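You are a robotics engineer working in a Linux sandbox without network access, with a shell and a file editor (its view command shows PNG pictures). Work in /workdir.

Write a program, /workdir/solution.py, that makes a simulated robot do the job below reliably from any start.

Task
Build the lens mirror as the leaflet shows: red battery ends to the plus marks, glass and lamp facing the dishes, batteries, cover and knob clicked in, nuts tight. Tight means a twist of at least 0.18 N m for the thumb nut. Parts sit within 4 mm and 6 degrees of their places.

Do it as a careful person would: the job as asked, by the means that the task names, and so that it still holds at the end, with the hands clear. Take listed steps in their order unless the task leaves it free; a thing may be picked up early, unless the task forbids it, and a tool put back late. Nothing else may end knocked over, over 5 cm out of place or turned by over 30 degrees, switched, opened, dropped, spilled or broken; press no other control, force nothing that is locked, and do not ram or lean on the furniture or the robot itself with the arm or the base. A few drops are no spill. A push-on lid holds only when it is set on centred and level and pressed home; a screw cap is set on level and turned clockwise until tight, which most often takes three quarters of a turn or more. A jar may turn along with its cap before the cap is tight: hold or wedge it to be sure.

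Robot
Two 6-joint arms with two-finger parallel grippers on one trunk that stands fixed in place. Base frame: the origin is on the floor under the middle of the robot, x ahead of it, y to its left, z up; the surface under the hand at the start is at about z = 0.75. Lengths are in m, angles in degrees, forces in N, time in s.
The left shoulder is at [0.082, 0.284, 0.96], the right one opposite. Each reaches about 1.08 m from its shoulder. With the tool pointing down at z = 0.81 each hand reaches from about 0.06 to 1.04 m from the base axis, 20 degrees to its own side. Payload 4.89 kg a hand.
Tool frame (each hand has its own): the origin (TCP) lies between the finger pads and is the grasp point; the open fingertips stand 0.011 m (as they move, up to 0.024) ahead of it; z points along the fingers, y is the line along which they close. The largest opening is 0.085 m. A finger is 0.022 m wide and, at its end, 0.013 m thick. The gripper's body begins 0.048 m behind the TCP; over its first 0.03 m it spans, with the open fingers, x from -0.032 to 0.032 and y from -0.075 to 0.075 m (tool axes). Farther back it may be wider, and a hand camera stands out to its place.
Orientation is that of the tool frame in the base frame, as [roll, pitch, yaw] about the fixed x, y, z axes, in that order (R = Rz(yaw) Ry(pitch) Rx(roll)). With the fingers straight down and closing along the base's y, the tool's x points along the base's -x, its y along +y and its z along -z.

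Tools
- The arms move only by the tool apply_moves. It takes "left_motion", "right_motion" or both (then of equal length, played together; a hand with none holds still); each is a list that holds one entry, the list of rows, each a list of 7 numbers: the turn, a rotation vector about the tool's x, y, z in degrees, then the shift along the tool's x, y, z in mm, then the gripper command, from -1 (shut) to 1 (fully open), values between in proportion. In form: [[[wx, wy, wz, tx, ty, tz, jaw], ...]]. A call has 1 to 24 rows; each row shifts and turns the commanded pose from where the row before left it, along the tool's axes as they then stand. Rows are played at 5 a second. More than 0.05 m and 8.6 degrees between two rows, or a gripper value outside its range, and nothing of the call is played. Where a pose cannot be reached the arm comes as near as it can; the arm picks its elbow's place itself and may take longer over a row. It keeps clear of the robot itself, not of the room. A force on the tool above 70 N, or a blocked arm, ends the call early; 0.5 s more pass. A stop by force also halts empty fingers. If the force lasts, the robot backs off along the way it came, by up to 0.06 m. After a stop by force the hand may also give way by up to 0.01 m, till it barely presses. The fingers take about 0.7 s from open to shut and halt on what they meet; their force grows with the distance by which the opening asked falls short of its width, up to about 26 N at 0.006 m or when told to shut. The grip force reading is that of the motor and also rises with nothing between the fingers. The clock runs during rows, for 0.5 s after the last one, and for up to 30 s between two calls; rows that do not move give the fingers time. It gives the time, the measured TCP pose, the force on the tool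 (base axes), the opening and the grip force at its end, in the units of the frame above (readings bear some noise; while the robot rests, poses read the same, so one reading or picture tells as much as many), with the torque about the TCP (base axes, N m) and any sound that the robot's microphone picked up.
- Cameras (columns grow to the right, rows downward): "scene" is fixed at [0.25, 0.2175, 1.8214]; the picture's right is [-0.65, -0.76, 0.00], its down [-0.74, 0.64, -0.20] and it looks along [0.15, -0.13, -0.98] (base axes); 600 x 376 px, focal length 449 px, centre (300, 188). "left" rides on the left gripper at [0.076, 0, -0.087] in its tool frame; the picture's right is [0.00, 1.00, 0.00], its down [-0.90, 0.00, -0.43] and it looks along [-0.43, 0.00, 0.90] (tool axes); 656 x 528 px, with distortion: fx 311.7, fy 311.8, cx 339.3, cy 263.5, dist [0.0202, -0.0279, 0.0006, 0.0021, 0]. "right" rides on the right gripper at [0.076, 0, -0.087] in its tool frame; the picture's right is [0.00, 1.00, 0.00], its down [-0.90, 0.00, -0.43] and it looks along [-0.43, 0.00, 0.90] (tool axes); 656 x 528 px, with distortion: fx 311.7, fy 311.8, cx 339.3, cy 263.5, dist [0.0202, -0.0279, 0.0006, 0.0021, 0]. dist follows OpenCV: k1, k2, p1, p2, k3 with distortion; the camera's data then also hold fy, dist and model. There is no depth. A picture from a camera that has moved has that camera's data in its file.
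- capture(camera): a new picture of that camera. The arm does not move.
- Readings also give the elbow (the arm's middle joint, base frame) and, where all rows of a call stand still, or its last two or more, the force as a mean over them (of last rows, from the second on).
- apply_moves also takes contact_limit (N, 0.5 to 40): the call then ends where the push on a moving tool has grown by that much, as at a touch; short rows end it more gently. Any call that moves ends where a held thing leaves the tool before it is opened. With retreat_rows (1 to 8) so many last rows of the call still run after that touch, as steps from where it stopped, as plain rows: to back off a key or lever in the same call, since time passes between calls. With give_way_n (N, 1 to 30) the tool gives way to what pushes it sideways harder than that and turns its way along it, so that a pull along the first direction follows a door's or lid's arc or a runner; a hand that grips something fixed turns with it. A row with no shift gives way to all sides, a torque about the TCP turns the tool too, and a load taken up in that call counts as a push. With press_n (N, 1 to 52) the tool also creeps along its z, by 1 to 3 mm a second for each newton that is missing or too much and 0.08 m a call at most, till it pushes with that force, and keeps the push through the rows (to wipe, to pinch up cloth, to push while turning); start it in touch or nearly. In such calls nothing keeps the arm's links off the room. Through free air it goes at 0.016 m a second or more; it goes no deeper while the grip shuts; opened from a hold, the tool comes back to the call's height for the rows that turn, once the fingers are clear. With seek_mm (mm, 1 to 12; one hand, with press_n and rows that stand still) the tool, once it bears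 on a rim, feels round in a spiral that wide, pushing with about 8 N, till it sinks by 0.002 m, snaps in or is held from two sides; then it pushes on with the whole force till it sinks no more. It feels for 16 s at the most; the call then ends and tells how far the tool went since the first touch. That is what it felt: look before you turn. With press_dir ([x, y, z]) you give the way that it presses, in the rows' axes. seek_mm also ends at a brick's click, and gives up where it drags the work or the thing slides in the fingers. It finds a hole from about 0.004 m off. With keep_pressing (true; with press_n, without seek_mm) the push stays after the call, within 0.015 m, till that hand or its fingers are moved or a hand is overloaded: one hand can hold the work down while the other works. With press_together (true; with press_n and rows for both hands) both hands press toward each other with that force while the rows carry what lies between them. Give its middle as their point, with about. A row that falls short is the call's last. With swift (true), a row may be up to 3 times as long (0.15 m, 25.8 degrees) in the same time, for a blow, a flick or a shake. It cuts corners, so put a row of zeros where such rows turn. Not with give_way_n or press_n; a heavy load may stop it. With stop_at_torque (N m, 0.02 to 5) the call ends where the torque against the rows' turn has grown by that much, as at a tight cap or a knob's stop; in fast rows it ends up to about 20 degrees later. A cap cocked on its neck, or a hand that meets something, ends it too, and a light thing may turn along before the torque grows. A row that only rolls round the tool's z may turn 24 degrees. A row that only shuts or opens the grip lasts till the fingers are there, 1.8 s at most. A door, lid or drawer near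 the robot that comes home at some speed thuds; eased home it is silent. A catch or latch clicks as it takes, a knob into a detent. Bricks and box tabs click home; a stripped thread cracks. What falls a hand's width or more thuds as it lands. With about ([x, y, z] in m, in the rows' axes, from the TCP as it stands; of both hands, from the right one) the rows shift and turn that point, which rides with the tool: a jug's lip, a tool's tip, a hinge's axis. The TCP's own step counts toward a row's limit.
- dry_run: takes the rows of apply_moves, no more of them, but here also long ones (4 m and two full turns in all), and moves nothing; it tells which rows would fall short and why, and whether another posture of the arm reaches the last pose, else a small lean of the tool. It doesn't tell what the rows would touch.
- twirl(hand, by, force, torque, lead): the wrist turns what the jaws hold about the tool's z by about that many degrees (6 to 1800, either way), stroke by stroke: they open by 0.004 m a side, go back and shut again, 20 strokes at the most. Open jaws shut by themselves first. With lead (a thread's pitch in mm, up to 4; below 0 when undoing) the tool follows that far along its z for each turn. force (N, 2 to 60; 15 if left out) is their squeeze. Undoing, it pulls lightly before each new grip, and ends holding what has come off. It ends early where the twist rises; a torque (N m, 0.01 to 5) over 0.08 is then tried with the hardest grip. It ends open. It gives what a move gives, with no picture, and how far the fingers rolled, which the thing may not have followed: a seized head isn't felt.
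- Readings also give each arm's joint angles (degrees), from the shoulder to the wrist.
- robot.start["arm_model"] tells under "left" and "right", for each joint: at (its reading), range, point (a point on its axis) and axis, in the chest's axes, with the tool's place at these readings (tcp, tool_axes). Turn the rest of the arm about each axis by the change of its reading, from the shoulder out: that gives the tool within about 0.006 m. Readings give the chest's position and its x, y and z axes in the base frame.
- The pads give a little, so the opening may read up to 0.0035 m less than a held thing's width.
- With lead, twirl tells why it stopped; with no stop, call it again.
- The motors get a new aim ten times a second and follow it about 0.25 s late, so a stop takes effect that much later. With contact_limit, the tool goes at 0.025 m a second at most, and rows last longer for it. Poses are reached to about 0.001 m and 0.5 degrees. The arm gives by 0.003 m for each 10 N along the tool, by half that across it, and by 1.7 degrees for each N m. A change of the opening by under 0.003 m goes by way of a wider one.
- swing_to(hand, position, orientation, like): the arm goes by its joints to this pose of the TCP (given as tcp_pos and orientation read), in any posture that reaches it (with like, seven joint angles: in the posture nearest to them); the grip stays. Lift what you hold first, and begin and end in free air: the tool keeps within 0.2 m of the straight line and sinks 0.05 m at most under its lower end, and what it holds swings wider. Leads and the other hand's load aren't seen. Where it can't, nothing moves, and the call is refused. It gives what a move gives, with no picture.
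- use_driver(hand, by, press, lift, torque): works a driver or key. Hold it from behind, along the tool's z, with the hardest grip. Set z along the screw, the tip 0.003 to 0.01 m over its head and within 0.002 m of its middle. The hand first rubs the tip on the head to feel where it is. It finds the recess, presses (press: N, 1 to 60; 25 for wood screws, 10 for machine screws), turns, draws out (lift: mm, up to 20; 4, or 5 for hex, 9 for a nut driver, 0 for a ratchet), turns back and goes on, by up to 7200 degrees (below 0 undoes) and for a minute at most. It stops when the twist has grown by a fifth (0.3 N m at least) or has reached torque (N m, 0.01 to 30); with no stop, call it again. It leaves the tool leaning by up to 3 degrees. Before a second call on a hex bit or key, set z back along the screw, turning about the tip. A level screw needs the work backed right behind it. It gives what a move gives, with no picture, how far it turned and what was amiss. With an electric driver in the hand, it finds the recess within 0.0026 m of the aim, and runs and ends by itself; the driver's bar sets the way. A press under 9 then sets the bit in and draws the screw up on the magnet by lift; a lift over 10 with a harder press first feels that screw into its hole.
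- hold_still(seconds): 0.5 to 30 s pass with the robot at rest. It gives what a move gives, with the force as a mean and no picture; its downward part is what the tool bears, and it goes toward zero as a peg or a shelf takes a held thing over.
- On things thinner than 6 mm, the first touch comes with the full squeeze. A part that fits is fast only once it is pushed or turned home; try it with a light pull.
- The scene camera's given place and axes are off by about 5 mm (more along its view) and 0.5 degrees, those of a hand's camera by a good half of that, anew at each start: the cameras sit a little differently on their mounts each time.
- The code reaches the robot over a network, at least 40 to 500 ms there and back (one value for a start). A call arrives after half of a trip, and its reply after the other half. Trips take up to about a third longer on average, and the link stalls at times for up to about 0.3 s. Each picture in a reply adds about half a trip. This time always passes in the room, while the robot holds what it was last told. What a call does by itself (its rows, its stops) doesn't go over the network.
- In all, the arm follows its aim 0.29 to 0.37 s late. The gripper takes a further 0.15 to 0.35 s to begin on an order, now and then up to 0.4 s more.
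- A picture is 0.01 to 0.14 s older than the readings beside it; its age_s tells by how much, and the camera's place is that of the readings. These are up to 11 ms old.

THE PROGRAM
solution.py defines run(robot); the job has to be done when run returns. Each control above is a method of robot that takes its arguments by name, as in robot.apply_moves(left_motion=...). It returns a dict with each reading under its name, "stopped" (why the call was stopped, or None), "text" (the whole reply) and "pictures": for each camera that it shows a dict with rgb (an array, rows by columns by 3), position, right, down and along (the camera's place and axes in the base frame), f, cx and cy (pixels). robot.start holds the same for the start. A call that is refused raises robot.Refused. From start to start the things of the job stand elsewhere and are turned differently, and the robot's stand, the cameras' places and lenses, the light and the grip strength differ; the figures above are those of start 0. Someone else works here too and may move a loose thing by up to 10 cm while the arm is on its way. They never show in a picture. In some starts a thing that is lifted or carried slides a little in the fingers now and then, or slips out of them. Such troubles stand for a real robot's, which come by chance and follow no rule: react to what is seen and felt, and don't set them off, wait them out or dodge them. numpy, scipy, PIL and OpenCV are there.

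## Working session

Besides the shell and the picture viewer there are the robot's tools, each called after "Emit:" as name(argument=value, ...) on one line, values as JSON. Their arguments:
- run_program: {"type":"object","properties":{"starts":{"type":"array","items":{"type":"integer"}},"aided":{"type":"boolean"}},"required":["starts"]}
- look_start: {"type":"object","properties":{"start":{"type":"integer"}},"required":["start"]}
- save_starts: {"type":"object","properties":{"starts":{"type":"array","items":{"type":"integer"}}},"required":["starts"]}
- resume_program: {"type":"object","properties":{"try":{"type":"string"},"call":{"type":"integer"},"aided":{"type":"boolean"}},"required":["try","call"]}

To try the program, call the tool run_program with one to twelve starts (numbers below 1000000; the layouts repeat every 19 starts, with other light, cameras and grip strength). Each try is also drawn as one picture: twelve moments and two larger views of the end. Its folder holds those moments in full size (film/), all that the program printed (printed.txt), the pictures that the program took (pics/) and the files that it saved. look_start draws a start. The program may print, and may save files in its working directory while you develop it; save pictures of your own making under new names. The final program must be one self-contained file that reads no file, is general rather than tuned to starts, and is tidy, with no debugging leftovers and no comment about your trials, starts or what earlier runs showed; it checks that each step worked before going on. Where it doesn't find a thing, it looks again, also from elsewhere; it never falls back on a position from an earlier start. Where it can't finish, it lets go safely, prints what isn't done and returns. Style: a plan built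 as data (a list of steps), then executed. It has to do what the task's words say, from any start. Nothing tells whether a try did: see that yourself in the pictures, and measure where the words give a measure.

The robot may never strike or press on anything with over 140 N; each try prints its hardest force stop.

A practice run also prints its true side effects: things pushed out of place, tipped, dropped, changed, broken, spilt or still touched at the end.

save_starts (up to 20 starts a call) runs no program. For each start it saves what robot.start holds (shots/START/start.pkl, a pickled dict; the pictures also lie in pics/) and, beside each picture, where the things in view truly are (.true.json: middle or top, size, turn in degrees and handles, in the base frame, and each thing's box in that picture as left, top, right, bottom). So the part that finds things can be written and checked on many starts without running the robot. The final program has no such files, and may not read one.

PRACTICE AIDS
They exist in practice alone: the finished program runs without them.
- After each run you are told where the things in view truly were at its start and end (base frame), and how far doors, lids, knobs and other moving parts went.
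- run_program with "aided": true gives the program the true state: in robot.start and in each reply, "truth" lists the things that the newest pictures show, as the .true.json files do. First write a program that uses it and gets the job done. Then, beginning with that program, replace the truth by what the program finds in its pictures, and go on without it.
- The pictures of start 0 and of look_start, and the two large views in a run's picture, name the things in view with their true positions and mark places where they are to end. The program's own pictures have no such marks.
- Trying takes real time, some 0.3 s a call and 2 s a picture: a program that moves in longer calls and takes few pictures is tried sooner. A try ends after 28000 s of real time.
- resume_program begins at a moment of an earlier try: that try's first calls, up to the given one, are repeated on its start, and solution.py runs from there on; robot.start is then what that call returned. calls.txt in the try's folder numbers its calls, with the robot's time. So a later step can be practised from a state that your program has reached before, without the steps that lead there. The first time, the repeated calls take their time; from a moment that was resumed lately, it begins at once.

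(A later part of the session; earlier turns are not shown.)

Emit:
run_program(starts=[31,32,33,34,35,36,37,38,39,40,41,42])

```text
start 31: the program ran to its end; ended at 1869 s after 831 calls; force stops 0; side effects: none; picture: runs/018_start31/film.png
truly, at the start (base frame, m): grooved post middle [0.668, 0.134, 0.853], turned -90.0 degrees; lens dish middle [0.733, -0.238, 0.758], turned 13.0 degrees; grooved post middle [0.668, 0.064, 0.853], turned -90.0 degrees; lens dish middle [0.471, -0.157, 0.764], turned -179.0 degrees; round mirror middle [0.668, -0.333, 0.819], turned -90.0 degrees; lamp bar middle [0.538, -0.392, 0.763], turned 171.0 degrees; battery middle [0.582, 0.21, 0.76], turned 170.0 degrees; battery middle [0.538, 0.208, 0.76], turned -27.0 degrees; battery middle [0.644, 0.199, 0.757], turned -98.0 degrees; thumb nut middle [0.448, -0.012, 0.76], turned 165.0 degrees; thumb nut middle [0.419, 0.183, 0.757], turned -23.0 degrees; battery cover middle [0.755, 0.016, 0.76], turned -9.0 degrees; dimmer knob middle [0.414, -0.152, 0.757], turned 122.0 degrees; long peg middle [0.693, -0.585, 0.795], turned -90.0 degrees; short peg middle [0.618, -0.6, 0.78], turned -90.0 degrees; mirror foot middle [0.573, -0.121, 0.775], turned -90.0 degrees
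truly, at the end (base frame, m): grooved post middle [0.57, -0.193, 0.858], turned 88.0 degrees; lens dish middle [0.532, -0.073, 0.786], turned 57.0 degrees; grooved post middle [0.57, -0.049, 0.858], turned -92.0 degrees; lens dish middle [0.531, -0.168, 0.786], turned 154.0 degrees; round mirror middle [0.57, -0.121, 0.859], turned -90.0 degrees; lamp bar middle [0.567, -0.121, 0.933], turned -90.0 degrees; thumb nut middle [0.571, -0.045, 0.947], turned 146.0 degrees; thumb nut middle [0.57, -0.197, 0.947], turned -82.0 degrees; battery cover middle [0.609, -0.121, 0.79], turned -90.0 degrees; dimmer knob middle [0.532, -0.121, 0.792], turned 121.0 degrees; bottle brush middle [0.578, -0.645, 0.812], turned -90.0 degrees; washed cap middle [0.511, -0.585, 0.767], turned -90.0 degrees; washed cap middle [0.511, -0.645, 0.767], turned -90.0 degrees; washed cap middle [0.511, -0.705, 0.767], turned -90.0 degrees; short peg middle [0.618, -0.6, 0.78], turned -90.0 degrees; lens box middle [0.508, 0.385, 0.759], turned -86.0 degrees
truly, parts that move: brown mailer right front ear turns from 90 (shut) to 0 (open) degrees: -0 at the start, -0 to -0 on the way, -0 at the end; brown mailer right outer wall turns from 90 (shut) to 0 (open) degrees: -0 at the start, -0 to -0 on the way, -0 at the end; brown mailer front wall turns from 90 (shut) to 0 (open) degrees: 0 at the start, 0 to 0 on the way, 0 at the end; brown mailer right inner wall turns from 90 (shut) to 0 (open) degrees: -0 at the start, -0 to -0 on the way, -0 at the end; brown mailer right wall top turns from 90 (shut) to 0 (open) degrees: -0 at the start, -0 to -0 on the way, -0 at the end
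done: middle battery
done: left battery
done: right battery
done: battery cover
done: dimmer knob
done: blue dish
done: green dish
done: right post
done: left post
done: mirror
done: lamp bar
  right nut: the nut is no longer where it was
  right nut: the nut does not go in
done: right nut
done: left nut
not done: right post

start 32: the program ran to its end; ended at 1504 s after 727 calls; force stops 0; side effects: none; picture: runs/018_start32/film.png
truly, at the start (base frame, m): grooved post middle [0.568, 0.284, 0.853], turned -90.0 degrees; lens dish middle [0.508, -0.235, 0.764], turned 41.0 degrees; grooved post middle [0.568, 0.214, 0.853], turned -90.0 degrees; lens dish middle [0.671, -0.059, 0.758], turned -148.0 degrees; round mirror middle [0.568, -0.183, 0.819], turned -90.0 degrees; lamp bar middle [0.324, -0.197, 0.757], turned -88.0 degrees; battery middle [0.458, 0.295, 0.763], turned 77.0 degrees; battery middle [0.601, 0.181, 0.763], turned -3.0 degrees; battery middle [0.429, -0.087, 0.763], turned 82.0 degrees; thumb nut middle [0.335, 0.027, 0.757], turned 23.0 degrees; thumb nut middle [0.317, 0.179, 0.757], turned -114.0 degrees; battery cover middle [0.638, 0.332, 0.762], turned -68.0 degrees; dimmer knob middle [0.522, -0.121, 0.763], turned 134.0 degrees; mirror foot middle [0.473, 0.029, 0.775], turned -90.0 degrees; mirror board middle [0.483, 0.029, 0.766], turned -90.0 degrees; wipes box middle [0.513, 0.53, 0.758], turned -95.0 degrees
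truly, at the end (base frame, m): grooved post middle [0.469, -0.042, 0.857], turned 89.0 degrees; lens dish middle [0.431, 0.077, 0.786], turned 101.0 degrees; grooved post middle [0.469, 0.101, 0.857], turned -92.0 degrees; lens dish middle [0.431, -0.018, 0.786], turned -137.0 degrees; round mirror middle [0.469, 0.029, 0.859], turned -90.0 degrees; lamp bar middle [0.467, 0.028, 0.933], turned -89.0 degrees; thumb nut middle [0.469, -0.046, 0.947], turned -22.0 degrees; thumb nut middle [0.469, 0.105, 0.947], turned -149.0 degrees; battery cover middle [0.508, 0.029, 0.79], turned -91.0 degrees; dimmer knob middle [0.431, 0.029, 0.792], turned 148.0 degrees; bottle brush middle [0.478, -0.495, 0.812], turned -90.0 degrees; washed cap middle [0.411, -0.555, 0.767], turned -90.0 degrees; washed cap middle [0.411, -0.495, 0.767], turned -90.0 degrees; short peg middle [0.518, -0.54, 0.78], turned -90.0 degrees; lens box middle [0.408, 0.535, 0.759], turned -86.0 degrees; washed cap middle [0.411, -0.435, 0.767], turned -90.0 degrees
truly, parts that move: brown mailer right inner wall turns from 90 (shut) to 0 (open) degrees: -0 at the start, -0 to -0 on the way, -0 at the end
  middle battery: the battery is no longer where it was
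done: middle battery
done: left battery
done: right battery
done: battery cover
done: dimmer knob
done: blue dish
done: green dish
done: right post
done: left post
done: mirror
done: lamp bar
done: right nut
done: left nut
the lens mirror is built

start 33: the program ran to its end; ended at 1654 s after 876 calls; force stops 0; side effects: none; picture: runs/018_start33/film.png
truly, at the start (base frame, m): grooved post middle [0.618, 0.134, 0.853], turned -90.0 degrees; lens dish middle [0.404, -0.461, 0.758], turned 152.0 degrees; grooved post middle [0.618, 0.064, 0.853], turned -90.0 degrees; lens dish middle [0.526, -0.323, 0.764], turned 57.0 degrees; round mirror middle [0.618, -0.333, 0.819], turned -90.0 degrees; lamp bar middle [0.711, -0.299, 0.757], turned -89.0 degrees; battery middle [0.401, 0.067, 0.762], turned 98.0 degrees; battery middle [0.495, 0.117, 0.763], turned 154.0 degrees; battery middle [0.649, 0.099, 0.763], turned 3.0 degrees; thumb nut middle [0.677, -0.106, 0.757], turned -95.0 degrees; thumb nut middle [0.526, 0.223, 0.757], turned -77.0 degrees; battery cover middle [0.743, 0.113, 0.758], turned 89.0 degrees; dimmer knob middle [0.668, -0.326, 0.761], turned -132.0 degrees; mirror foot middle [0.523, -0.121, 0.775], turned -90.0 degrees; mirror board middle [0.533, -0.121, 0.766], turned -90.0 degrees; washed cap middle [0.461, -0.585, 0.767], turned -90.0 degrees
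truly, at the end (base frame, m): grooved post middle [0.519, -0.194, 0.857], turned 90.0 degrees; lens dish middle [0.482, -0.073, 0.786], turned -148.0 degrees; grooved post middle [0.519, -0.049, 0.857], turned -90.0 degrees; lens dish middle [0.482, -0.17, 0.786], turned 98.0 degrees; round mirror middle [0.52, -0.122, 0.859], turned -90.0 degrees; lamp bar middle [0.517, -0.122, 0.933], turned -90.0 degrees; thumb nut middle [0.677, -0.106, 0.757], turned -95.0 degrees; thumb nut middle [0.564, -0.146, 0.793], turned -162.0 degrees; battery cover middle [0.558, -0.121, 0.79], turned 90.0 degrees; dimmer knob middle [0.481, -0.121, 0.792], turned -136.0 degrees; bottle brush middle [0.528, -0.645, 0.812], turned -90.0 degrees; washed cap middle [0.461, -0.585, 0.767], turned -90.0 degrees; washed cap middle [0.461, -0.645, 0.767], turned -90.0 degrees; short peg middle [0.568, -0.6, 0.78], turned -90.0 degrees; washed cap middle [0.461, -0.705, 0.767], turned -90.0 degrees; short peg middle [0.568, -0.69, 0.78], turned -90.0 degrees
truly, parts that move: brown mailer right front ear turns from 90 (shut) to 0 (open) degrees: -0 at the start, -0 to -0 on the way, -0 at the end; brown mailer right outer wall turns from 90 (shut) to 0 (open) degrees: -0 at the start, -0 to -0 on the way, -0 at the end; brown mailer right wall top turns from 90 (shut) to 0 (open) degrees: -0 at the start, -0 to -0 on the way, -0 at the end; brown mailer right inner wall turns from 90 (shut) to 0 (open) degrees: -0 at the start, -0 to -0 on the way, -0 at the end
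done: middle battery
  left battery: the battery did not come up with the fingers
done: left battery
done: right battery
done: battery cover
done: dimmer knob
done: blue dish
done: green dish
done: right post
done: left post
done: mirror
done: lamp bar
  right nut: the nut does not get tight
  right nut: the nut does not get tight
  right nut: the nut does not get tight
  right nut: the nut does not get tight
  right nut: the nut does not get tight
  right nut: the nut does not get tight
  right nut: the left hand was stopped on its way (stopped in row 3 (left hand): the held thing left the tool; the commanded pose is now the measured one)
not done: right nut, left nut

start 34: the program ran to its end; ended at 1652 s after 786 calls; force stops 0; side effects: none; picture: runs/018_start34/film.png
truly, at the start (base frame, m): grooved post middle [0.518, 0.284, 0.853], turned -90.0 degrees; lens dish middle [0.303, -0.323, 0.758], turned 110.0 degrees; grooved post middle [0.518, 0.214, 0.853], turned -90.0 degrees; lens dish middle [0.263, 0.091, 0.758], turned -30.0 degrees; round mirror middle [0.518, -0.183, 0.819], turned -90.0 degrees; lamp bar middle [0.622, -0.007, 0.757], turned -82.0 degrees; battery middle [0.429, 0.297, 0.763], turned -56.0 degrees; battery middle [0.502, 0.164, 0.763], turned 152.0 degrees; battery middle [0.268, -0.023, 0.757], turned 51.0 degrees; thumb nut middle [0.287, 0.261, 0.757], turned -96.0 degrees; thumb nut middle [0.612, 0.294, 0.757], turned 115.0 degrees; battery cover middle [0.464, 0.419, 0.758], turned -32.0 degrees; dimmer knob middle [0.301, -0.26, 0.762], turned 31.0 degrees; wipes box middle [0.463, 0.53, 0.758], turned -95.0 degrees; mirror foot middle [0.423, 0.029, 0.775], turned -90.0 degrees; mirror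 board middle [0.433, 0.029, 0.766], turned -90.0 degrees
truly, at the end (base frame, m): grooved post middle [0.418, -0.043, 0.857], turned 88.0 degrees; lens dish middle [0.381, 0.077, 0.786], turned 157.0 degrees; grooved post middle [0.419, 0.1, 0.857], turned -92.0 degrees; lens dish middle [0.381, -0.019, 0.786], turned -50.0 degrees; round mirror middle [0.419, 0.028, 0.859], turned -90.0 degrees; lamp bar middle [0.416, 0.029, 0.933], turned -90.0 degrees; thumb nut middle [0.419, 0.105, 0.947], turned -150.0 degrees; thumb nut middle [0.418, -0.047, 0.947], turned 41.0 degrees; battery cover middle [0.458, 0.028, 0.79], turned -90.0 degrees; dimmer knob middle [0.381, 0.029, 0.792], turned 58.0 degrees; bottle brush middle [0.428, -0.495, 0.812], turned -90.0 degrees; short peg middle [0.468, -0.54, 0.78], turned -90.0 degrees; long peg middle [0.543, -0.555, 0.795], turned -90.0 degrees; washed cap middle [0.361, -0.555, 0.767], turned -90.0 degrees; long peg middle [0.543, -0.495, 0.795], turned -90.0 degrees; washed cap middle [0.361, -0.495, 0.767], turned -90.0 degrees
truly, parts that move: brown mailer right inner wall turns from 90 (shut) to 0 (open) degrees: -0 at the start, -0 to -0 on the way, -0 at the end
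done: middle battery
done: left battery
done: right battery
done: battery cover
done: dimmer knob
done: blue dish
done: green dish
done: right post
done: left post
done: mirror
done: lamp bar
done: right nut
done: left nut
the lens mirror is built

start 35: the program ran to its end; ended at 1873 s after 782 calls; force stops 0; side effects: none; picture: runs/018_start35/film.png
truly, at the start (base frame, m): grooved post middle [0.618, 0.284, 0.853], turned -90.0 degrees; lens dish middle [0.361, -0.221, 0.758], turned 22.0 degrees; grooved post middle [0.618, 0.214, 0.853], turned -90.0 degrees; lens dish middle [0.686, -0.167, 0.758], turned 143.0 degrees; round mirror middle [0.618, -0.183, 0.819], turned -90.0 degrees; lamp bar middle [0.541, -0.343, 0.757], turned -14.0 degrees; battery middle [0.395, 0.314, 0.761], turned 67.0 degrees; battery middle [0.467, 0.354, 0.76], turned -173.0 degrees; battery middle [0.653, 0.308, 0.763], turned -12.0 degrees; thumb nut middle [0.407, 0.02, 0.763], turned 46.0 degrees; thumb nut middle [0.725, 0.108, 0.757], turned -169.0 degrees; battery cover middle [0.562, 0.232, 0.764], turned -95.0 degrees; dimmer knob middle [0.577, -0.193, 0.763], turned -4.0 degrees; long peg middle [0.643, -0.435, 0.795], turned -90.0 degrees; mirror foot middle [0.523, 0.029, 0.775], turned -90.0 degrees; mirror board middle [0.533, 0.029, 0.766], turned -90.0 degrees
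truly, at the end (base frame, m): grooved post middle [0.519, -0.043, 0.857], turned 89.0 degrees; lens dish middle [0.482, 0.077, 0.786], turned 41.0 degrees; grooved post middle [0.52, 0.101, 0.858], turned -92.0 degrees; lens dish middle [0.481, -0.019, 0.786], turned 169.0 degrees; round mirror middle [0.519, 0.029, 0.859], turned -90.0 degrees; lamp bar middle [0.516, 0.028, 0.933], turned -90.0 degrees; thumb nut middle [0.519, -0.047, 0.947], turned 26.0 degrees; thumb nut middle [0.519, 0.105, 0.947], turned 158.0 degrees; battery cover middle [0.559, 0.029, 0.79], turned -90.0 degrees; dimmer knob middle [0.482, 0.029, 0.792], turned 21.0 degrees; bottle brush middle [0.528, -0.495, 0.812], turned -90.0 degrees; washed cap middle [0.461, -0.555, 0.767], turned -90.0 degrees; washed cap middle [0.461, -0.495, 0.767], turned -90.0 degrees; lens box middle [0.458, 0.535, 0.759], turned -86.0 degrees; washed cap middle [0.461, -0.435, 0.767], turned -90.0 degrees; short peg middle [0.568, -0.54, 0.78], turned -90.0 degrees
truly, parts that move: brown mailer right inner wall turns from 90 (shut) to 0 (open) degrees: -0 at the start, -0 to -0 on the way, -0 at the end
done: middle battery
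done: left battery
done: right battery
done: battery cover
done: dimmer knob
done: blue dish
done: green dish
done: right post
done: left post
done: mirror
done: lamp bar
  right nut: the nut did not come up with the fingers
done: right nut
done: left nut
the lens mirror is built

start 36: the program ran to its end; ended at 1672 s after 816 calls; force stops 0; side effects: none; picture: runs/018_start36/film.png
truly, at the start (base frame, m): grooved post middle [0.618, 0.134, 0.853], turned -90.0 degrees; lens dish middle [0.386, -0.336, 0.758], turned 47.0 degrees; grooved post middle [0.618, 0.064, 0.853], turned -90.0 degrees; lens dish middle [0.423, -0.441, 0.762], turned -66.0 degrees; round mirror middle [0.618, -0.333, 0.819], turned -90.0 degrees; lamp bar middle [0.666, -0.054, 0.762], turned -104.0 degrees; battery middle [0.456, 0.03, 0.763], turned 149.0 degrees; battery middle [0.6, 0.231, 0.757], turned 69.0 degrees; battery middle [0.553, 0.015, 0.763], turned 162.0 degrees; thumb nut middle [0.362, -0.138, 0.757], turned 103.0 degrees; thumb nut middle [0.547, 0.1, 0.763], turned 62.0 degrees; battery cover middle [0.513, 0.245, 0.758], turned 118.0 degrees; dimmer knob middle [0.687, -0.286, 0.757], turned 11.0 degrees; washed cap middle [0.461, -0.585, 0.767], turned -90.0 degrees; bottle brush middle [0.528, -0.645, 0.812], turned -90.0 degrees; mirror board middle [0.533, -0.121, 0.766], turned -90.0 degrees
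truly, at the end (base frame, m): grooved post middle [0.519, -0.193, 0.857], turned 88.0 degrees; lens dish middle [0.482, -0.072, 0.786], turned 92.0 degrees; grooved post middle [0.52, -0.049, 0.857], turned -92.0 degrees; lens dish middle [0.482, -0.168, 0.786], turned -20.0 degrees; round mirror middle [0.52, -0.122, 0.859], turned -90.0 degrees; lamp bar middle [0.516, -0.122, 0.933], turned -90.0 degrees; thumb nut middle [0.519, -0.197, 0.947], turned 67.0 degrees; thumb nut middle [0.52, -0.045, 0.947], turned 18.0 degrees; battery cover middle [0.558, -0.121, 0.79], turned 90.0 degrees; dimmer knob middle [0.481, -0.121, 0.792], turned 26.0 degrees; bottle brush middle [0.528, -0.645, 0.812], turned -90.0 degrees; washed cap middle [0.461, -0.585, 0.767], turned -90.0 degrees; washed cap middle [0.461, -0.645, 0.767], turned -90.0 degrees; brown mailer right outer wall middle [0.496, 0.568, 0.751], turned to -0.0 degrees (shut 90.0, open 0.0); short peg middle [0.568, -0.6, 0.78], turned -90.0 degrees; brown mailer right inner wall middle [0.496, 0.504, 0.751], turned to -0.0 degrees (shut 90.0, open 0.0)
truly, parts that move: brown mailer right front ear turns from 90 (shut) to 0 (open) degrees: -0 at the start, -0 to -0 on the way, -0 at the end; brown mailer right outer wall turns from 90 (shut) to 0 (open) degrees: -0 at the start, -0 to -0 on the way, -0 at the end; brown mailer right wall top turns from 90 (shut) to 0 (open) degrees: -0 at the start, -0 to -0 on the way, -0 at the end; brown mailer right back ear turns from 90 (shut) to 0 (open) degrees: 0 at the start, 0 to 0 on the way, 0 at the end; brown mailer right inner wall turns from 90 (shut) to 0 (open) degrees: -0 at the start, -0 to -0 on the way, -0 at the end; brown mailer back wall turns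 from 90 (shut) to 0 (open) degrees: -0 at the start, -0 to -0 on the way, -0 at the end; brown mailer right lid wing turns from 90 (shut) to 0 (open) degrees: 0 at the start, 0 to 0 on the way, 0 at the end; brown mailer lid turns from 90 (shut) to 0 (open) degrees: -0 at the start, -0 to -0 on the way, -0 at the end
done: middle battery
done: left battery
done: right battery
done: battery cover
done: dimmer knob
done: blue dish
done: green dish
done: right post
done: left post
done: mirror
done: lamp bar
done: right nut
  left nut: the nut does not go in
done: left nut
the lens mirror is built

start 37: the program ran to its end; ended at 1606 s after 756 calls; force stops 0; side effects: none; picture: runs/018_start37/film.png
truly, at the start (base frame, m): grooved post middle [0.568, 0.134, 0.853], turned -90.0 degrees; lens dish middle [0.358, -0.089, 0.764], turned -63.0 degrees; grooved post middle [0.568, 0.064, 0.853], turned -90.0 degrees; lens dish middle [0.343, 0.046, 0.762], turned 114.0 degrees; round mirror middle [0.568, -0.333, 0.819], turned -90.0 degrees; lamp bar middle [0.59, -0.143, 0.763], turned 78.0 degrees; battery middle [0.471, 0.164, 0.763], turned -133.0 degrees; battery middle [0.532, -0.007, 0.763], turned -84.0 degrees; battery middle [0.543, 0.241, 0.757], turned 99.0 degrees; thumb nut middle [0.693, -0.061, 0.757], turned 117.0 degrees; thumb nut middle [0.346, 0.191, 0.758], turned 169.0 degrees; battery cover middle [0.642, 0.104, 0.762], turned -137.0 degrees; dimmer knob middle [0.627, -0.347, 0.757], turned 118.0 degrees; long peg middle [0.593, -0.585, 0.795], turned -90.0 degrees; wipes box middle [0.513, 0.38, 0.758], turned -95.0 degrees; long peg middle [0.593, -0.645, 0.795], turned -90.0 degrees
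truly, at the end (base frame, m): grooved post middle [0.47, -0.193, 0.858], turned 88.0 degrees; lens dish middle [0.432, -0.073, 0.786], turned -61.0 degrees; grooved post middle [0.471, -0.049, 0.857], turned -91.0 degrees; lens dish middle [0.431, -0.169, 0.786], turned 154.0 degrees; round mirror middle [0.471, -0.121, 0.859], turned -90.0 degrees; lamp bar middle [0.468, -0.121, 0.933], turned -90.0 degrees; thumb nut middle [0.47, -0.197, 0.947], turned 73.0 degrees; thumb nut middle [0.471, -0.046, 0.947], turned 128.0 degrees; battery cover middle [0.509, -0.121, 0.79], turned -91.0 degrees; dimmer knob middle [0.432, -0.121, 0.792], turned 150.0 degrees; bottle brush middle [0.478, -0.645, 0.812], turned -90.0 degrees; washed cap middle [0.411, -0.585, 0.767], turned -90.0 degrees; short peg middle [0.518, -0.6, 0.78], turned -90.0 degrees; washed cap middle [0.411, -0.645, 0.767], turned -90.0 degrees; brown mailer right inner wall middle [0.446, 0.504, 0.751], turned to -0.0 degrees (shut 90.0, open 0.0); long peg middle [0.593, -0.585, 0.795], turned -90.0 degrees
truly, parts that move: brown mailer right outer wall turns from 90 (shut) to 0 (open) degrees: -0 at the start, -0 to -0 on the way, -0 at the end; brown mailer right wall top turns from 90 (shut) to 0 (open) degrees: -0 at the start, -0 to -0 on the way, -0 at the end; brown mailer right front ear turns from 90 (shut) to 0 (open) degrees: -0 at the start, -0 to -0 on the way, -0 at the end; brown mailer right back ear turns from 90 (shut) to 0 (open) degrees: 0 at the start, 0 to 0 on the way, 0 at the end; brown mailer right inner wall turns from 90 (shut) to 0 (open) degrees: -0 at the start, -0 to -0 on the way, -0 at the end
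done: middle battery
done: left battery
done: right battery
done: battery cover
done: dimmer knob
done: blue dish
done: green dish
done: right post
done: left post
done: mirror
done: lamp bar
done: right nut
done: left nut
the lens mirror is built

start 38: the program ran to its end; ended at 1792 s after 726 calls; force stops 0; side effects: none; picture: runs/018_start38/film.png
truly, at the start (base frame, m): grooved post middle [0.518, 0.284, 0.853], turned -90.0 degrees; lens dish middle [0.368, -0.33, 0.758], turned -101.0 degrees; grooved post middle [0.518, 0.214, 0.853], turned -90.0 degrees; lens dish middle [0.296, 0.026, 0.762], turned 116.0 degrees; round mirror middle [0.518, -0.183, 0.819], turned -90.0 degrees; lamp bar middle [0.481, -0.277, 0.763], turned 91.0 degrees; battery middle [0.447, 0.398, 0.757], turned -158.0 degrees; battery middle [0.31, 0.116, 0.763], turned 71.0 degrees; battery middle [0.517, 0.003, 0.763], turned -171.0 degrees; thumb nut middle [0.616, 0.028, 0.757], turned 40.0 degrees; thumb nut middle [0.478, 0.221, 0.763], turned -144.0 degrees; battery cover middle [0.358, 0.415, 0.758], turned -132.0 degrees; dimmer knob middle [0.44, -0.201, 0.763], turned -171.0 degrees; wipes box middle [0.463, 0.53, 0.758], turned -95.0 degrees; mirror leaflet middle [0.807, -0.009, 0.883], turned -95.0 degrees; lens box middle [0.358, 0.535, 0.759], turned -86.0 degrees
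truly, at the end (base frame, m): grooved post middle [0.419, -0.043, 0.857], turned 88.0 degrees; lens dish middle [0.382, 0.077, 0.786], turned -55.0 degrees; grooved post middle [0.42, 0.101, 0.857], turned -92.0 degrees; lens dish middle [0.381, -0.018, 0.786], turned 57.0 degrees; round mirror middle [0.42, 0.029, 0.859], turned -90.0 degrees; lamp bar middle [0.416, 0.028, 0.933], turned -90.0 degrees; thumb nut middle [0.419, -0.047, 0.947], turned -2.0 degrees; thumb nut middle [0.42, 0.105, 0.947], turned 169.0 degrees; battery cover middle [0.459, 0.029, 0.79], turned -90.0 degrees; dimmer knob middle [0.382, 0.029, 0.792], turned -163.0 degrees; bottle brush middle [0.428, -0.495, 0.812], turned -90.0 degrees; short peg middle [0.468, -0.54, 0.78], turned -90.0 degrees; long peg middle [0.543, -0.555, 0.795], turned -90.0 degrees; washed cap middle [0.361, -0.555, 0.767], turned -90.0 degrees; long peg middle [0.543, -0.495, 0.795], turned -90.0 degrees; washed cap middle [0.361, -0.495, 0.767], turned -90.0 degrees
truly, parts that move: brown mailer right inner wall turns from 90 (shut) to 0 (open) degrees: -0 at the start, -0 to -0 on the way, -0 at the end
done: middle battery
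done: left battery
done: right battery
done: battery cover
done: dimmer knob
done: blue dish
done: green dish
done: right post
done: left post
done: mirror
done: lamp bar
done: right nut
done: left nut
the lens mirror is built

start 39: the program ran to its end; ended at 2102 s after 849 calls; force stops 0; side effects: none; picture: runs/018_start39/film.png
truly, at the start (base frame, m): grooved post middle [0.468, 0.284, 0.853], turned -90.0 degrees; lens dish middle [0.252, -0.015, 0.764], turned 136.0 degrees; grooved post middle [0.468, 0.214, 0.853], turned -90.0 degrees; lens dish middle [0.567, -0.114, 0.758], turned 164.0 degrees; round mirror middle [0.468, -0.183, 0.819], turned -90.0 degrees; lamp bar middle [0.405, -0.303, 0.76], turned 6.0 degrees; battery middle [0.373, 0.396, 0.757], turned -94.0 degrees; battery middle [0.281, 0.285, 0.763], turned 98.0 degrees; battery middle [0.594, 0.135, 0.757], turned 167.0 degrees; thumb nut middle [0.216, 0.092, 0.757], turned 126.0 degrees; thumb nut middle [0.262, 0.412, 0.757], turned 157.0 degrees; battery cover middle [0.451, 0.373, 0.762], turned 63.0 degrees; dimmer knob middle [0.505, -0.216, 0.763], turned 157.0 degrees; mirror leaflet middle [0.742, 0.076, 0.883], turned -81.0 degrees; mirror foot middle [0.373, 0.029, 0.775], turned -90.0 degrees; mirror board middle [0.383, 0.029, 0.766], turned -90.0 degrees
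truly, at the end (base frame, m): grooved post middle [0.369, -0.043, 0.857], turned 88.0 degrees; lens dish middle [0.332, 0.077, 0.786], turned 105.0 degrees; grooved post middle [0.37, 0.101, 0.857], turned -92.0 degrees; lens dish middle [0.331, -0.019, 0.786], turned 116.0 degrees; round mirror middle [0.369, 0.03, 0.859], turned -90.0 degrees; lamp bar middle [0.366, 0.029, 0.933], turned -90.0 degrees; thumb nut middle [0.369, -0.047, 0.947], turned 96.0 degrees; thumb nut middle [0.37, 0.105, 0.947], turned 81.0 degrees; battery cover middle [0.408, 0.029, 0.79], turned 90.0 degrees; dimmer knob middle [0.331, 0.029, 0.792], turned -173.0 degrees; bottle brush middle [0.378, -0.495, 0.812], turned -90.0 degrees; long peg middle [0.493, -0.555, 0.795], turned -90.0 degrees; short peg middle [0.418, -0.54, 0.78], turned -90.0 degrees; long peg middle [0.493, -0.495, 0.795], turned -90.0 degrees; long peg middle [0.493, -0.435, 0.795], turned -90.0 degrees; short peg middle [0.418, -0.45, 0.78], turned -90.0 degrees
truly, parts that move: brown mailer right inner wall turns from 90 (shut) to 0 (open) degrees: -0 at the start, -0 to -0 on the way, -0 at the end
  middle battery: the left hand was stopped on its way (stopped in row 11 (left hand): the held thing left the tool; the commanded pose is now the measured one)
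  middle battery: the battery did not come up with the fingers
done: middle battery
done: left battery
done: right battery
done: battery cover
done: dimmer knob
done: blue dish
done: green dish
done: right post
done: left post
done: mirror
done: lamp bar
done: right nut
  left nut: the fingers met something on their way to the nut
done: left nut
the lens mirror is built

start 40: the program ran to its end; ended at 1698 s after 744 calls; force stops 0; side effects: none; picture: runs/018_start40/film.png
truly, at the start (base frame, m): grooved post middle [0.518, 0.284, 0.853], turned -90.0 degrees; lens dish middle [0.31, 0.057, 0.764], turned -140.0 degrees; grooved post middle [0.518, 0.214, 0.853], turned -90.0 degrees; lens dish middle [0.411, -0.147, 0.764], turned -43.0 degrees; round mirror middle [0.518, -0.183, 0.819], turned -90.0 degrees; lamp bar middle [0.616, -0.022, 0.76], turned 51.0 degrees; battery middle [0.399, 0.283, 0.763], turned -156.0 degrees; battery middle [0.533, 0.133, 0.763], turned -65.0 degrees; battery middle [0.307, 0.319, 0.763], turned -180.0 degrees; thumb nut middle [0.489, 0.323, 0.763], turned 94.0 degrees; thumb nut middle [0.322, -0.074, 0.763], turned -74.0 degrees; battery cover middle [0.581, 0.27, 0.762], turned -103.0 degrees; dimmer knob middle [0.321, -0.17, 0.763], turned -23.0 degrees; wipes box middle [0.463, 0.53, 0.758], turned -95.0 degrees; mirror foot middle [0.423, 0.029, 0.775], turned -90.0 degrees; mirror board middle [0.433, 0.029, 0.766], turned -90.0 degrees
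truly, at the end (base frame, m): grooved post middle [0.419, -0.042, 0.857], turned 89.0 degrees; lens dish middle [0.381, 0.078, 0.786], turned -155.0 degrees; grooved post middle [0.419, 0.102, 0.857], turned -92.0 degrees; lens dish middle [0.381, -0.018, 0.786], turned -26.0 degrees; round mirror middle [0.419, 0.029, 0.859], turned -90.0 degrees; lamp bar middle [0.416, 0.03, 0.933], turned -90.0 degrees; thumb nut middle [0.419, 0.106, 0.947], turned 34.0 degrees; thumb nut middle [0.419, -0.047, 0.947], turned -104.0 degrees; battery cover middle [0.458, 0.03, 0.79], turned 90.0 degrees; dimmer knob middle [0.381, 0.03, 0.792], turned -7.0 degrees; bottle brush middle [0.428, -0.495, 0.812], turned -90.0 degrees; short peg middle [0.468, -0.54, 0.78], turned -90.0 degrees; long peg middle [0.543, -0.555, 0.795], turned -90.0 degrees; washed cap middle [0.361, -0.555, 0.767], turned -90.0 degrees; long peg middle [0.543, -0.495, 0.795], turned -90.0 degrees; washed cap middle [0.361, -0.495, 0.767], turned -90.0 degrees
truly, parts that move: brown mailer right inner wall turns from 90 (shut) to 0 (open) degrees: -0 at the start, -0 to -0 on the way, -0 at the end
done: middle battery
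done: left battery
done: right battery
done: battery cover
done: dimmer knob
done: blue dish
done: green dish
done: right post
done: left post
done: mirror
done: lamp bar
done: right nut
done: left nut
the lens mirror is built

start 41: the program ran to its end; ended at 1555 s after 713 calls; force stops 0; side effects: none; picture: runs/018_start41/film.png
truly, at the start (base frame, m): grooved post middle [0.468, 0.284, 0.853], turned -90.0 degrees; lens dish middle [0.228, 0.137, 0.758], turned 62.0 degrees; grooved post middle [0.468, 0.214, 0.853], turned -90.0 degrees; lens dish middle [0.534, -0.134, 0.758], turned -24.0 degrees; round mirror middle [0.468, -0.183, 0.819], turned -90.0 degrees; lamp bar middle [0.344, -0.181, 0.763], turned -66.0 degrees; battery middle [0.42, 0.336, 0.763], turned -47.0 degrees; battery middle [0.488, 0.082, 0.763], turned -124.0 degrees; battery middle [0.402, 0.235, 0.763], turned 82.0 degrees; thumb nut middle [0.238, 0.215, 0.757], turned -159.0 degrees; thumb nut middle [0.56, -0.06, 0.757], turned 68.0 degrees; battery cover middle [0.536, 0.163, 0.762], turned -179.0 degrees; dimmer knob middle [0.248, -0.028, 0.761], turned 154.0 degrees; mirror leaflet middle [0.709, 0.057, 0.883], turned -95.0 degrees; wipes box middle [0.413, 0.53, 0.758], turned -95.0 degrees; lens box middle [0.308, 0.535, 0.759], turned -86.0 degrees
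truly, at the end (base frame, m): grooved post middle [0.369, -0.043, 0.857], turned 89.0 degrees; lens dish middle [0.332, 0.078, 0.786], turned 104.0 degrees; grooved post middle [0.37, 0.101, 0.857], turned -92.0 degrees; lens dish middle [0.332, -0.018, 0.786], turned 32.0 degrees; round mirror middle [0.369, 0.028, 0.859], turned -90.0 degrees; lamp bar middle [0.367, 0.028, 0.933], turned -90.0 degrees; thumb nut middle [0.37, 0.105, 0.947], turned 154.0 degrees; thumb nut middle [0.369, -0.047, 0.947], turned 56.0 degrees; battery cover middle [0.408, 0.029, 0.79], turned 89.0 degrees; dimmer knob middle [0.331, 0.029, 0.792], turned 156.0 degrees; bottle brush middle [0.378, -0.495, 0.812], turned -90.0 degrees; long peg middle [0.493, -0.555, 0.795], turned -90.0 degrees; long peg middle [0.493, -0.495, 0.795], turned -90.0 degrees; short peg middle [0.418, -0.54, 0.78], turned -90.0 degrees; long peg middle [0.493, -0.435, 0.795], turned -90.0 degrees; short peg middle [0.418, -0.45, 0.78], turned -90.0 degrees
truly, parts that move: brown mailer right inner wall turns from 90 (shut) to 0 (open) degrees: -0 at the start, -0 to -0 on the way, -0 at the end
done: middle battery
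done: left battery
done: right battery
done: battery cover
done: dimmer knob
done: blue dish
done: green dish
done: right post
done: left post
done: mirror
done: lamp bar
done: right nut
done: left nut
the lens mirror is built

start 42: the program ran to its end; ended at 2061 s after 891 calls; force stops 0; side effects: none; picture: runs/018_start42/film.png
truly, at the start (base frame, m): grooved post middle [0.568, 0.234, 0.853], turned -90.0 degrees; lens dish middle [0.338, -0.209, 0.761], turned 118.0 degrees; grooved post middle [0.568, 0.164, 0.853], turned -90.0 degrees; lens dish middle [0.632, -0.238, 0.758], turned 42.0 degrees; round mirror middle [0.568, -0.233, 0.819], turned -90.0 degrees; lamp bar middle [0.476, -0.233, 0.763], turned -90.0 degrees; battery middle [0.583, 0.312, 0.757], turned -109.0 degrees; battery middle [0.653, 0.243, 0.757], turned 9.0 degrees; battery middle [0.439, 0.315, 0.757], turned -19.0 degrees; thumb nut middle [0.577, 0.073, 0.763], turned -85.0 degrees; thumb nut middle [0.637, -0.147, 0.757], turned 70.0 degrees; battery cover middle [0.506, 0.223, 0.764], turned 76.0 degrees; dimmer knob middle [0.336, -0.278, 0.757], turned 6.0 degrees; long peg middle [0.593, -0.485, 0.795], turned -90.0 degrees; mirror foot middle [0.473, -0.021, 0.775], turned -90.0 degrees; mirror board middle [0.483, -0.021, 0.766], turned -90.0 degrees
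truly, at the end (base frame, m): grooved post middle [0.47, -0.093, 0.857], turned 89.0 degrees; lens dish middle [0.433, 0.026, 0.786], turned 89.0 degrees; grooved post middle [0.47, 0.05, 0.858], turned -91.0 degrees; lens dish middle [0.433, -0.07, 0.786], turned 11.0 degrees; round mirror middle [0.47, -0.022, 0.859], turned -90.0 degrees; lamp bar middle [0.467, -0.021, 0.933], turned -90.0 degrees; thumb nut middle [0.47, 0.053, 0.947], turned -107.0 degrees; thumb nut middle [0.47, -0.097, 0.947], turned 44.0 degrees; battery cover middle [0.509, -0.021, 0.79], turned 90.0 degrees; dimmer knob middle [0.432, -0.021, 0.792], turned 53.0 degrees; bottle brush middle [0.478, -0.545, 0.812], turned -90.0 degrees; washed cap middle [0.411, -0.545, 0.767], turned -90.0 degrees; washed cap middle [0.411, -0.605, 0.767], turned -90.0 degrees; washed cap middle [0.411, -0.485, 0.767], turned -90.0 degrees; short peg middle [0.518, -0.59, 0.78], turned -90.0 degrees; short peg middle [0.518, -0.5, 0.78], turned -90.0 degrees
truly, parts that move: brown mailer right inner wall turns from 90 (shut) to 0 (open) degrees: -0 at the start, -0 to -0 on the way, -0 at the end; brown mailer right wall top turns from 90 (shut) to 0 (open) degrees: -0 at the start, -0 to -0 on the way, -0 at the end
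done: middle battery
done: left battery
done: right battery
done: battery cover
done: dimmer knob
done: blue dish
done: green dish
  right post: the post does not go in
  right post: the post sits awkwardly in the fingers
  the post sits awkwardly in the fingers
done: right post
done: left post
done: mirror
done: lamp bar
done: right nut
done: left nut
the lens mirror is built
```

```bash
cd /workdir; cp -r src backup/src_018; awk '/STEP right nut/{f++} f==1' runs/018_start33/trace.txt | cut -c1-240 | head -90
```

```text
[584 1166] STEP right nut
[584 1166]  placed []
[585 1173]    . l apply 1  [-101.5, 682.1, 314.3] [-179.8, 0.0, 179.8] f [0.0, -0.1, -0.8] tz 0.0 gap 0.0376 
[587 1179]    . r apply 24  [-101.6, -432.4, 317.5] [179.9, 0.1, -177.5] f [-0.4, -0.9, -1.3] tz 0.02 gap 0.0849 
[588 1180]    . r apply 1  [-103.9, -438.8, 317.3] [179.9, 0.1, 179.8] f [-0.6, 0.4, -0.1] tz 0.01 gap 0.0849 
[590 1186]    . l apply 20  [3.4, 345.4, 39.5] [-179.8, -9.3, 118.8] f [0.0, 0.0, -0.7] tz -0.01 gap 0.0376 
[590 1186]  GRASP left True part [3.4,344.0,-26.9] [-2.3,-1.2,-1.5] hold [1.3,-2.3,21.8] [180.0,-12.0,120.0] 0.0375 4.6
[591 1186]    pic v081 left drift 0.46
[591 1186]   FIT nut ['v081'] 2 [74] [69] 0.93 [2.9,344.2,-26.8] [-1.6,-0.4,-1.5] moved [-0.5,0.1,0.1] [0.7,0.7,-0.1] 
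[592 1188]    . l apply 3  [3.6, 343.2, 35.4] [-179.5, -10.3, 118.2] f [-0.3, 0.4, -0.7] tz 0.02 gap 0.0376 
[593 1190]    . l apply 3  [3.6, 343.3, 35.4] [-179.8, -10.8, 118.3] f [1.1, 0.0, 0.2] tz 0.01 gap 0.0376 
[594 1191]    . l apply 3  [3.6, 343.3, 35.4] [-179.8, -10.8, 118.3] f [-0.3, 1.5, 0.2] tz 0.01 gap 0.0376 
[595 1193]    . l apply 3  [4.2, 344.2, 35.4] [-179.5, -10.1, 118.2] f [-0.2, 0.8, -0.4] tz 0.0 gap 0.0376 
[596 1196]    . l apply 12 {'contact_limit': 6} [3.7, 342.3, -5.5] [-179.7, -10.7, 118.6] f [0.0, -0.2, -0.9] tz 0.0 gap 0.0376 
[597 1198]    . l apply 3  [3.8, 342.3, -5.4] [-179.7, -10.7, 118.7] f [-0.3, 0.3, 0.3] tz 0.01 gap 0.0376 
[598 1199]    . l apply 3  [3.7, 342.6, -4.5] [-179.3, -10.1, 118.1] f [-0.5, -0.2, -0.1] tz -0.03 gap 0.0376 
[599 1200]    . l apply 3  [3.6, 342.4, -5.4] [-179.9, -10.2, 118.2] f [-1.0, -0.3, -0.8] tz 0.0 gap 0.0376 
[600 1202]    . l apply 3  [4.8, 343.0, -4.1] [-179.4, -10.5, 118.5] f [-0.4, -0.2, 0.3] tz -0.01 gap 0.0376 
[601 1204]    . l apply 1  [4.8, 343.0, -4.1] [-179.4, -10.5, 118.5] f [-0.1, 1.0, -0.2] tz -0.01 gap 0.0252 
[602 1206]    . l apply 7 {'contact_limit': 12} [4.9, 342.6, 25.7] [-179.4, -10.5, 118.5] f [0.7, -0.5, -0.3] tz 0.01 gap 0.0252 
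[602 1206]  LIFTED nut
[604 1211]    . l apply 15  [114.8, -8.6, 43.4] [-179.9, -12.1, 45.0] f [-0.2, -0.5, -0.5] tz -0.01 top 13 gap 0.0252 
[606 1216]    . l apply 19  [-5.2, -76.9, 214.3] [179.9, -12.1, 45.6] f [-0.4, 0.5, 0.8] tz -0.03 top 185 gap 0.0252 
[607 1216]    pic v082 left drift 0.28
[607 1216]   FIT nut ['v082'] 1.5 [72] [38] 0.53 [-4.0,-76.0,191.8] [-0.0,-0.2,-74.5] moved [-0.9,-0.7,0.0] [-0.0,0.1,-0.0] 
[607 1216]   HELD 0.7 [71] [-5.5,-77.5,188.5] [1.1,0.4,-74.5] 0.1 
[607 1216]   HOLD slid 4.9 [-0.4,1.1,25.9] [180.0,-10.8,120.0] frame [522.7,-122.3,786.1] [-0.0,0.0,0.0]
[608 1219]    . l apply 4 {'contact_limit': 8} [-2.8, -75.2, 202.0] [-180.0, -10.9, 45.2] f [-0.2, -0.8, 0.4] tz -0.05 gap 0.0252 
[609 1220]    . l apply 3  [-2.9, -75.1, 202.9] [-180.0, -10.9, 45.2] f [0.6, 0.6, 0.6] tz -0.01 gap 0.0252 
[610 1220]    pic v083 left drift 0.54
[610 1220]   FIT nut ['v083'] 1.5 [70] [50] 0.71 [-4.4,-76.0,177.1] [0.0,-0.1,-74.9] moved [-0.0,0.0,-0.0] [0.0,-0.0,-0.0] 
[610 1220]   HELD 0.71 [70] [-4.4,-76.0,177.1] [0.0,-0.1,-74.9] 0.0 
[610 1220]   HOLD slid 0.1 [-0.4,1.1,25.9] [179.9,-10.8,120.0] frame [522.7,-122.3,786.1] [-0.0,0.0,0.0]
[611 1223]    . l apply 3  [-2.8, -75.2, 204.1] [180.0, -10.4, 45.2] f [0.8, 1.0, -1.0] tz 0.03 gap 0.0252 
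[612 1224]    . l apply 3  [-3.0, -75.3, 203.3] [-179.9, -10.4, 45.2] f [0.3, 0.2, -0.3] tz 0.0 gap 0.0252 
[613 1226]    . l apply 3  [-3.0, -75.4, 203.3] [-180.0, -10.9, 45.7] f [-0.5, 0.4, 0.2] tz 0.01 gap 0.0252 
[614 1227]    . l apply 3  [-3.1, -75.3, 203.4] [179.5, -10.9, 45.3] f [0.0, -0.2, 0.5] tz 0.0 gap 0.0252 
[615 1230]    . l apply 11 {'contact_limit': 2.5} [-3.3, -74.9, 195.4] [179.5, -10.9, 45.3] f [-0.7, 0.3, 0.9] tz 0.0 gap 0.0252 ['stopped in row 11 (left hand): TOUCH']
[616 1233]    . l apply 6 {'press_n': 5} [-3.1, -75.4, 195.2] [179.4, -10.9, 45.3] f [-0.4, 0.0, 3.0] tz -0.01 gap 0.0252 
[616 1233]   height 0.03
[616 1233]   height 0.03
[617 1235]    . l apply 1  [-3.2, -75.4, 195.4] [179.5, -10.9, 45.3] f [-0.2, 0.5, 0.9] tz 0.01 gap 0.0304 ['heard: thud']
[618 1237]    . l apply 6 {'contact_limit': 12} [-3.0, -75.5, 212.6] [179.5, -10.9, 45.3] f [-1.2, 0.2, 0.4] tz 0.04 gap 0.0304 
[619 1239]    . l apply 1  [-3.0, -75.5, 212.6] [179.5, -10.9, 45.3] f [0.6, 0.3, -0.1] tz 0.01 gap 0.0371 
[621 1242]    . l apply 8  [-3.5, -76.1, 218.6] [-180.0, -0.1, 45.2] f [-0.2, 0.6, -0.7] tz -0.04 gap 0.0371 
[622 1242]    pic v084 left drift 0.09
[622 1242]   FIT nut ['v084'] 4 [83] [9] 0.11 [-3.7,-76.1,169.2] [0.0,-0.0,-0.0] moved [0.2,0.1,-0.0] [0.0,-0.0,-0.0] 
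[623 1243]    . l apply 1  [-3.5, -76.1, 218.6] [-180.0, -0.1, 45.2] f [-0.8, 0.0, 0.2] tz 0.02 gap 0.0371 
[624 1246]    . l apply 11 {'contact_limit': 6} [-4.3, -75.8, 188.0] [-179.9, 0.4, 45.2] f [0.1, 0.0, 0.2] tz -0.02 gap 0.0371 
[625 1248]    . l apply 3  [-4.4, -76.0, 189.3] [-180.0, -0.1, 45.2] f [-0.3, 0.8, 0.4] tz 0.0 gap 0.0371 
[626 1250]    . l apply 3  [-3.8, -76.8, 189.1] [-180.0, -0.1, 45.2] f [0.7, -1.0, -0.9] tz 0.01 gap 0.0371 
[627 1251]    . l apply 3  [-3.8, -76.8, 189.2] [-180.0, -0.1, 45.2] f [0.4, -0.6, 0.0] tz 0.01 gap 0.0371 
[628 1253]    . l apply 3  [-4.2, -76.2, 189.1] [-180.0, -0.1, 45.2] f [0.3, -0.8, 0.1] tz 0.0 gap 0.0371 
[629 1256]    . l twirl 0 {'hand': 'left', 'by': 720, 'lead': 1.0, 'torque': 0.3} [-4.5, -76.0, 190.4] [-180.0, -0.1, 45.2] f [-0.2, 0.1, -0.6] tz 0.01 gap 0.0001 ['fingers rolled: 0.0', 'strokes: 0', 'stopped: the jaws are shut, and hold n
[629 1256] {'stopped': 'the jaws are shut, and hold nothing', 'clock': 1255.6, 'fingers rolled': 0.0, 'strokes': 0, 'pictures': {}}
[630 1257]    . l apply 1  [-3.8, -75.5, 190.0] [-180.0, -0.1, 45.2] f [-0.3, -0.7, -0.2] tz -0.04 gap 0.0382 
[631 1257]    pic v085 left drift 0.39
[631 1257]   FIT nut ['v085'] 4 [100] [7] 0.07 [-1.7,-74.2,169.2] [-0.0,0.0,-0.0] moved [2.2,2.1,-0.0] [-0.0,0.0,-0.0] 
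[632 1259]    . l apply 1  [-3.7, -76.9, 190.1] [-180.0, -0.1, 45.2] f [-0.6, 0.7, -0.1] tz 0.0 gap 0.0382 
[633 1261]    . l apply 3  [-3.9, -75.8, 189.0] [-180.0, 0.4, 45.2] f [0.4, 0.0, -0.1] tz 0.06 gap 0.0382 
[634 1262]    . l apply 3  [-4.1, -76.0, 189.0] [-180.0, -0.1, 45.2] f [-0.6, -0.2, -0.2] tz -0.02 gap 0.0382 
[635 1264]    . l apply 3  [-4.1, -76.0, 189.1] [-180.0, -0.1, 45.2] f [0.4, -0.5, -0.1] tz 0.02 gap 0.0382 
[636 1265]    . l apply 1  [-4.1, -76.0, 189.0] [-180.0, -0.1, 45.2] f [0.5, -0.3, -0.6] tz 0.02 gap 0.0 
[637 1267]    . l apply 3  [-4.1, -76.0, 189.0] [-180.0, -0.1, 42.0] f [0.2, -1.3, 0.3] tz -0.03 gap 0.0 
[638 1268]    . l apply 3  [-4.1, -76.0, 189.0] [-180.0, -0.1, 39.3] f [-1.0, -0.2, 0.0] tz 0.01 gap 0.0 
[639 1270]    . l apply 3  [-4.8, -76.4, 189.2] [-180.0, 0.0, 36.2] f [0.7, 0.1, 0.3] tz 0.01 gap 0.0 
[640 1272]    . l apply 3  [-4.2, -75.6, 189.2] [-180.0, 0.0, 32.9] f [-0.4, -0.1, 0.2] tz 0.01 gap 0.0 
[641 1273]    . l apply 3  [-4.2, -75.7, 189.2] [180.0, 0.0, 30.0] f [0.3, 0.9, 1.2] tz 0.03 gap 0.0 
[642 1275]    . l apply 3  [-4.3, -75.7, 189.1] [180.0, 0.0, 27.3] f [0.3, -0.6, 0.3] tz 0.01 gap 0.0 
[643 1276]    . l apply 3  [-4.3, -75.7, 189.1] [180.0, 0.0, 24.1] f [0.1, 0.7, 0.3] tz -0.02 gap 0.0 
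[644 1278]    . l apply 3  [-4.3, -75.7, 189.1] [-180.0, 0.0, 20.9] f [0.2, -0.7, 0.0] tz -0.01 gap 0.0 
[645 1279]    . l apply 3  [-4.3, -75.8, 189.1] [-180.0, 0.0, 18.1] f [-0.1, 0.7, 1.0] tz 0.01 gap 0.0 
[646 1281]    . l apply 3  [-4.3, -75.8, 189.1] [-180.0, 0.0, 15.3] f [0.6, 0.4, -0.1] tz 0.01 gap 0.0 
[647 1282]    . l apply 3  [-4.3, -75.8, 189.1] [-180.0, 0.0, 11.9] f [0.5, 0.2, -0.8] tz 0.02 gap 0.0 
[648 1284]    . l apply 3  [-4.3, -75.8, 189.1] [-180.0, 0.0, 9.0] f [0.4, 0.6, 0.3] tz 0.03 gap 0.0 
[649 1286]    . l apply 3  [-4.3, -75.8, 189.1] [180.0, 0.0, 6.2] f [0.0, 0.4, 0.6] tz 0.0 gap 0.0 
[650 1287]    . l apply 3  [-4.3, -75.8, 189.1] [-180.0, 0.0, 3.0] f [0.4, -1.0, 0.1] tz -0.01 gap 0.0 
[651 1288]    . l apply 3  [-4.4, -75.9, 189.1] [180.0, 0.0, 0.1] f [0.2, -0.7, 0.4] tz 0.01 gap 0.0 
[652 1290]    . l apply 3  [-4.4, -75.9, 189.0] [180.0, 0.0, -2.8] f [0.5, 0.5, 0.5] tz 0.0 gap 0.0 
[653 1292]    . l apply 3  [-4.4, -75.9, 189.0] [-180.0, 0.0, -5.9] f [-0.5, 1.0, 0.2] tz 0.0 gap 0.0 
[654 1293]    . l apply 3  [-4.4, -75.9, 189.0] [-180.0, 0.0, -9.1] f [-1.0, 0.4, 0.3] tz -0.02 gap 0.0 
[655 1295]    . l apply 3  [-4.4, -75.9, 189.0] [-180.0, 0.0, -11.8] f [0.3, 0.1, -0.1] tz -0.05 gap 0.0 
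[656 1296]    . l apply 3  [-4.4, -75.9, 189.0] [180.0, 0.0, -15.1] f [0.4, 0.2, 0.2] tz -0.01 gap 0.0 
[656 1296]  WRUNG 0.025
[657 1298]    . l apply 1  [-4.4, -75.9, 189.0] [180.0, 0.0, -15.1] f [0.5, -0.9, 0.3] tz -0.02 gap 0.0379 
[658 1300]    . l apply 7 {'contact_limit': 12} [-4.3, -75.7, 219.3] [180.0, 0.0, -15.1] f [0.0, -0.6, -0.3] tz -0.04 gap 0.0379 
[658 1300] TROUBLE <run_path>.Trouble: the nut does not get tight
```

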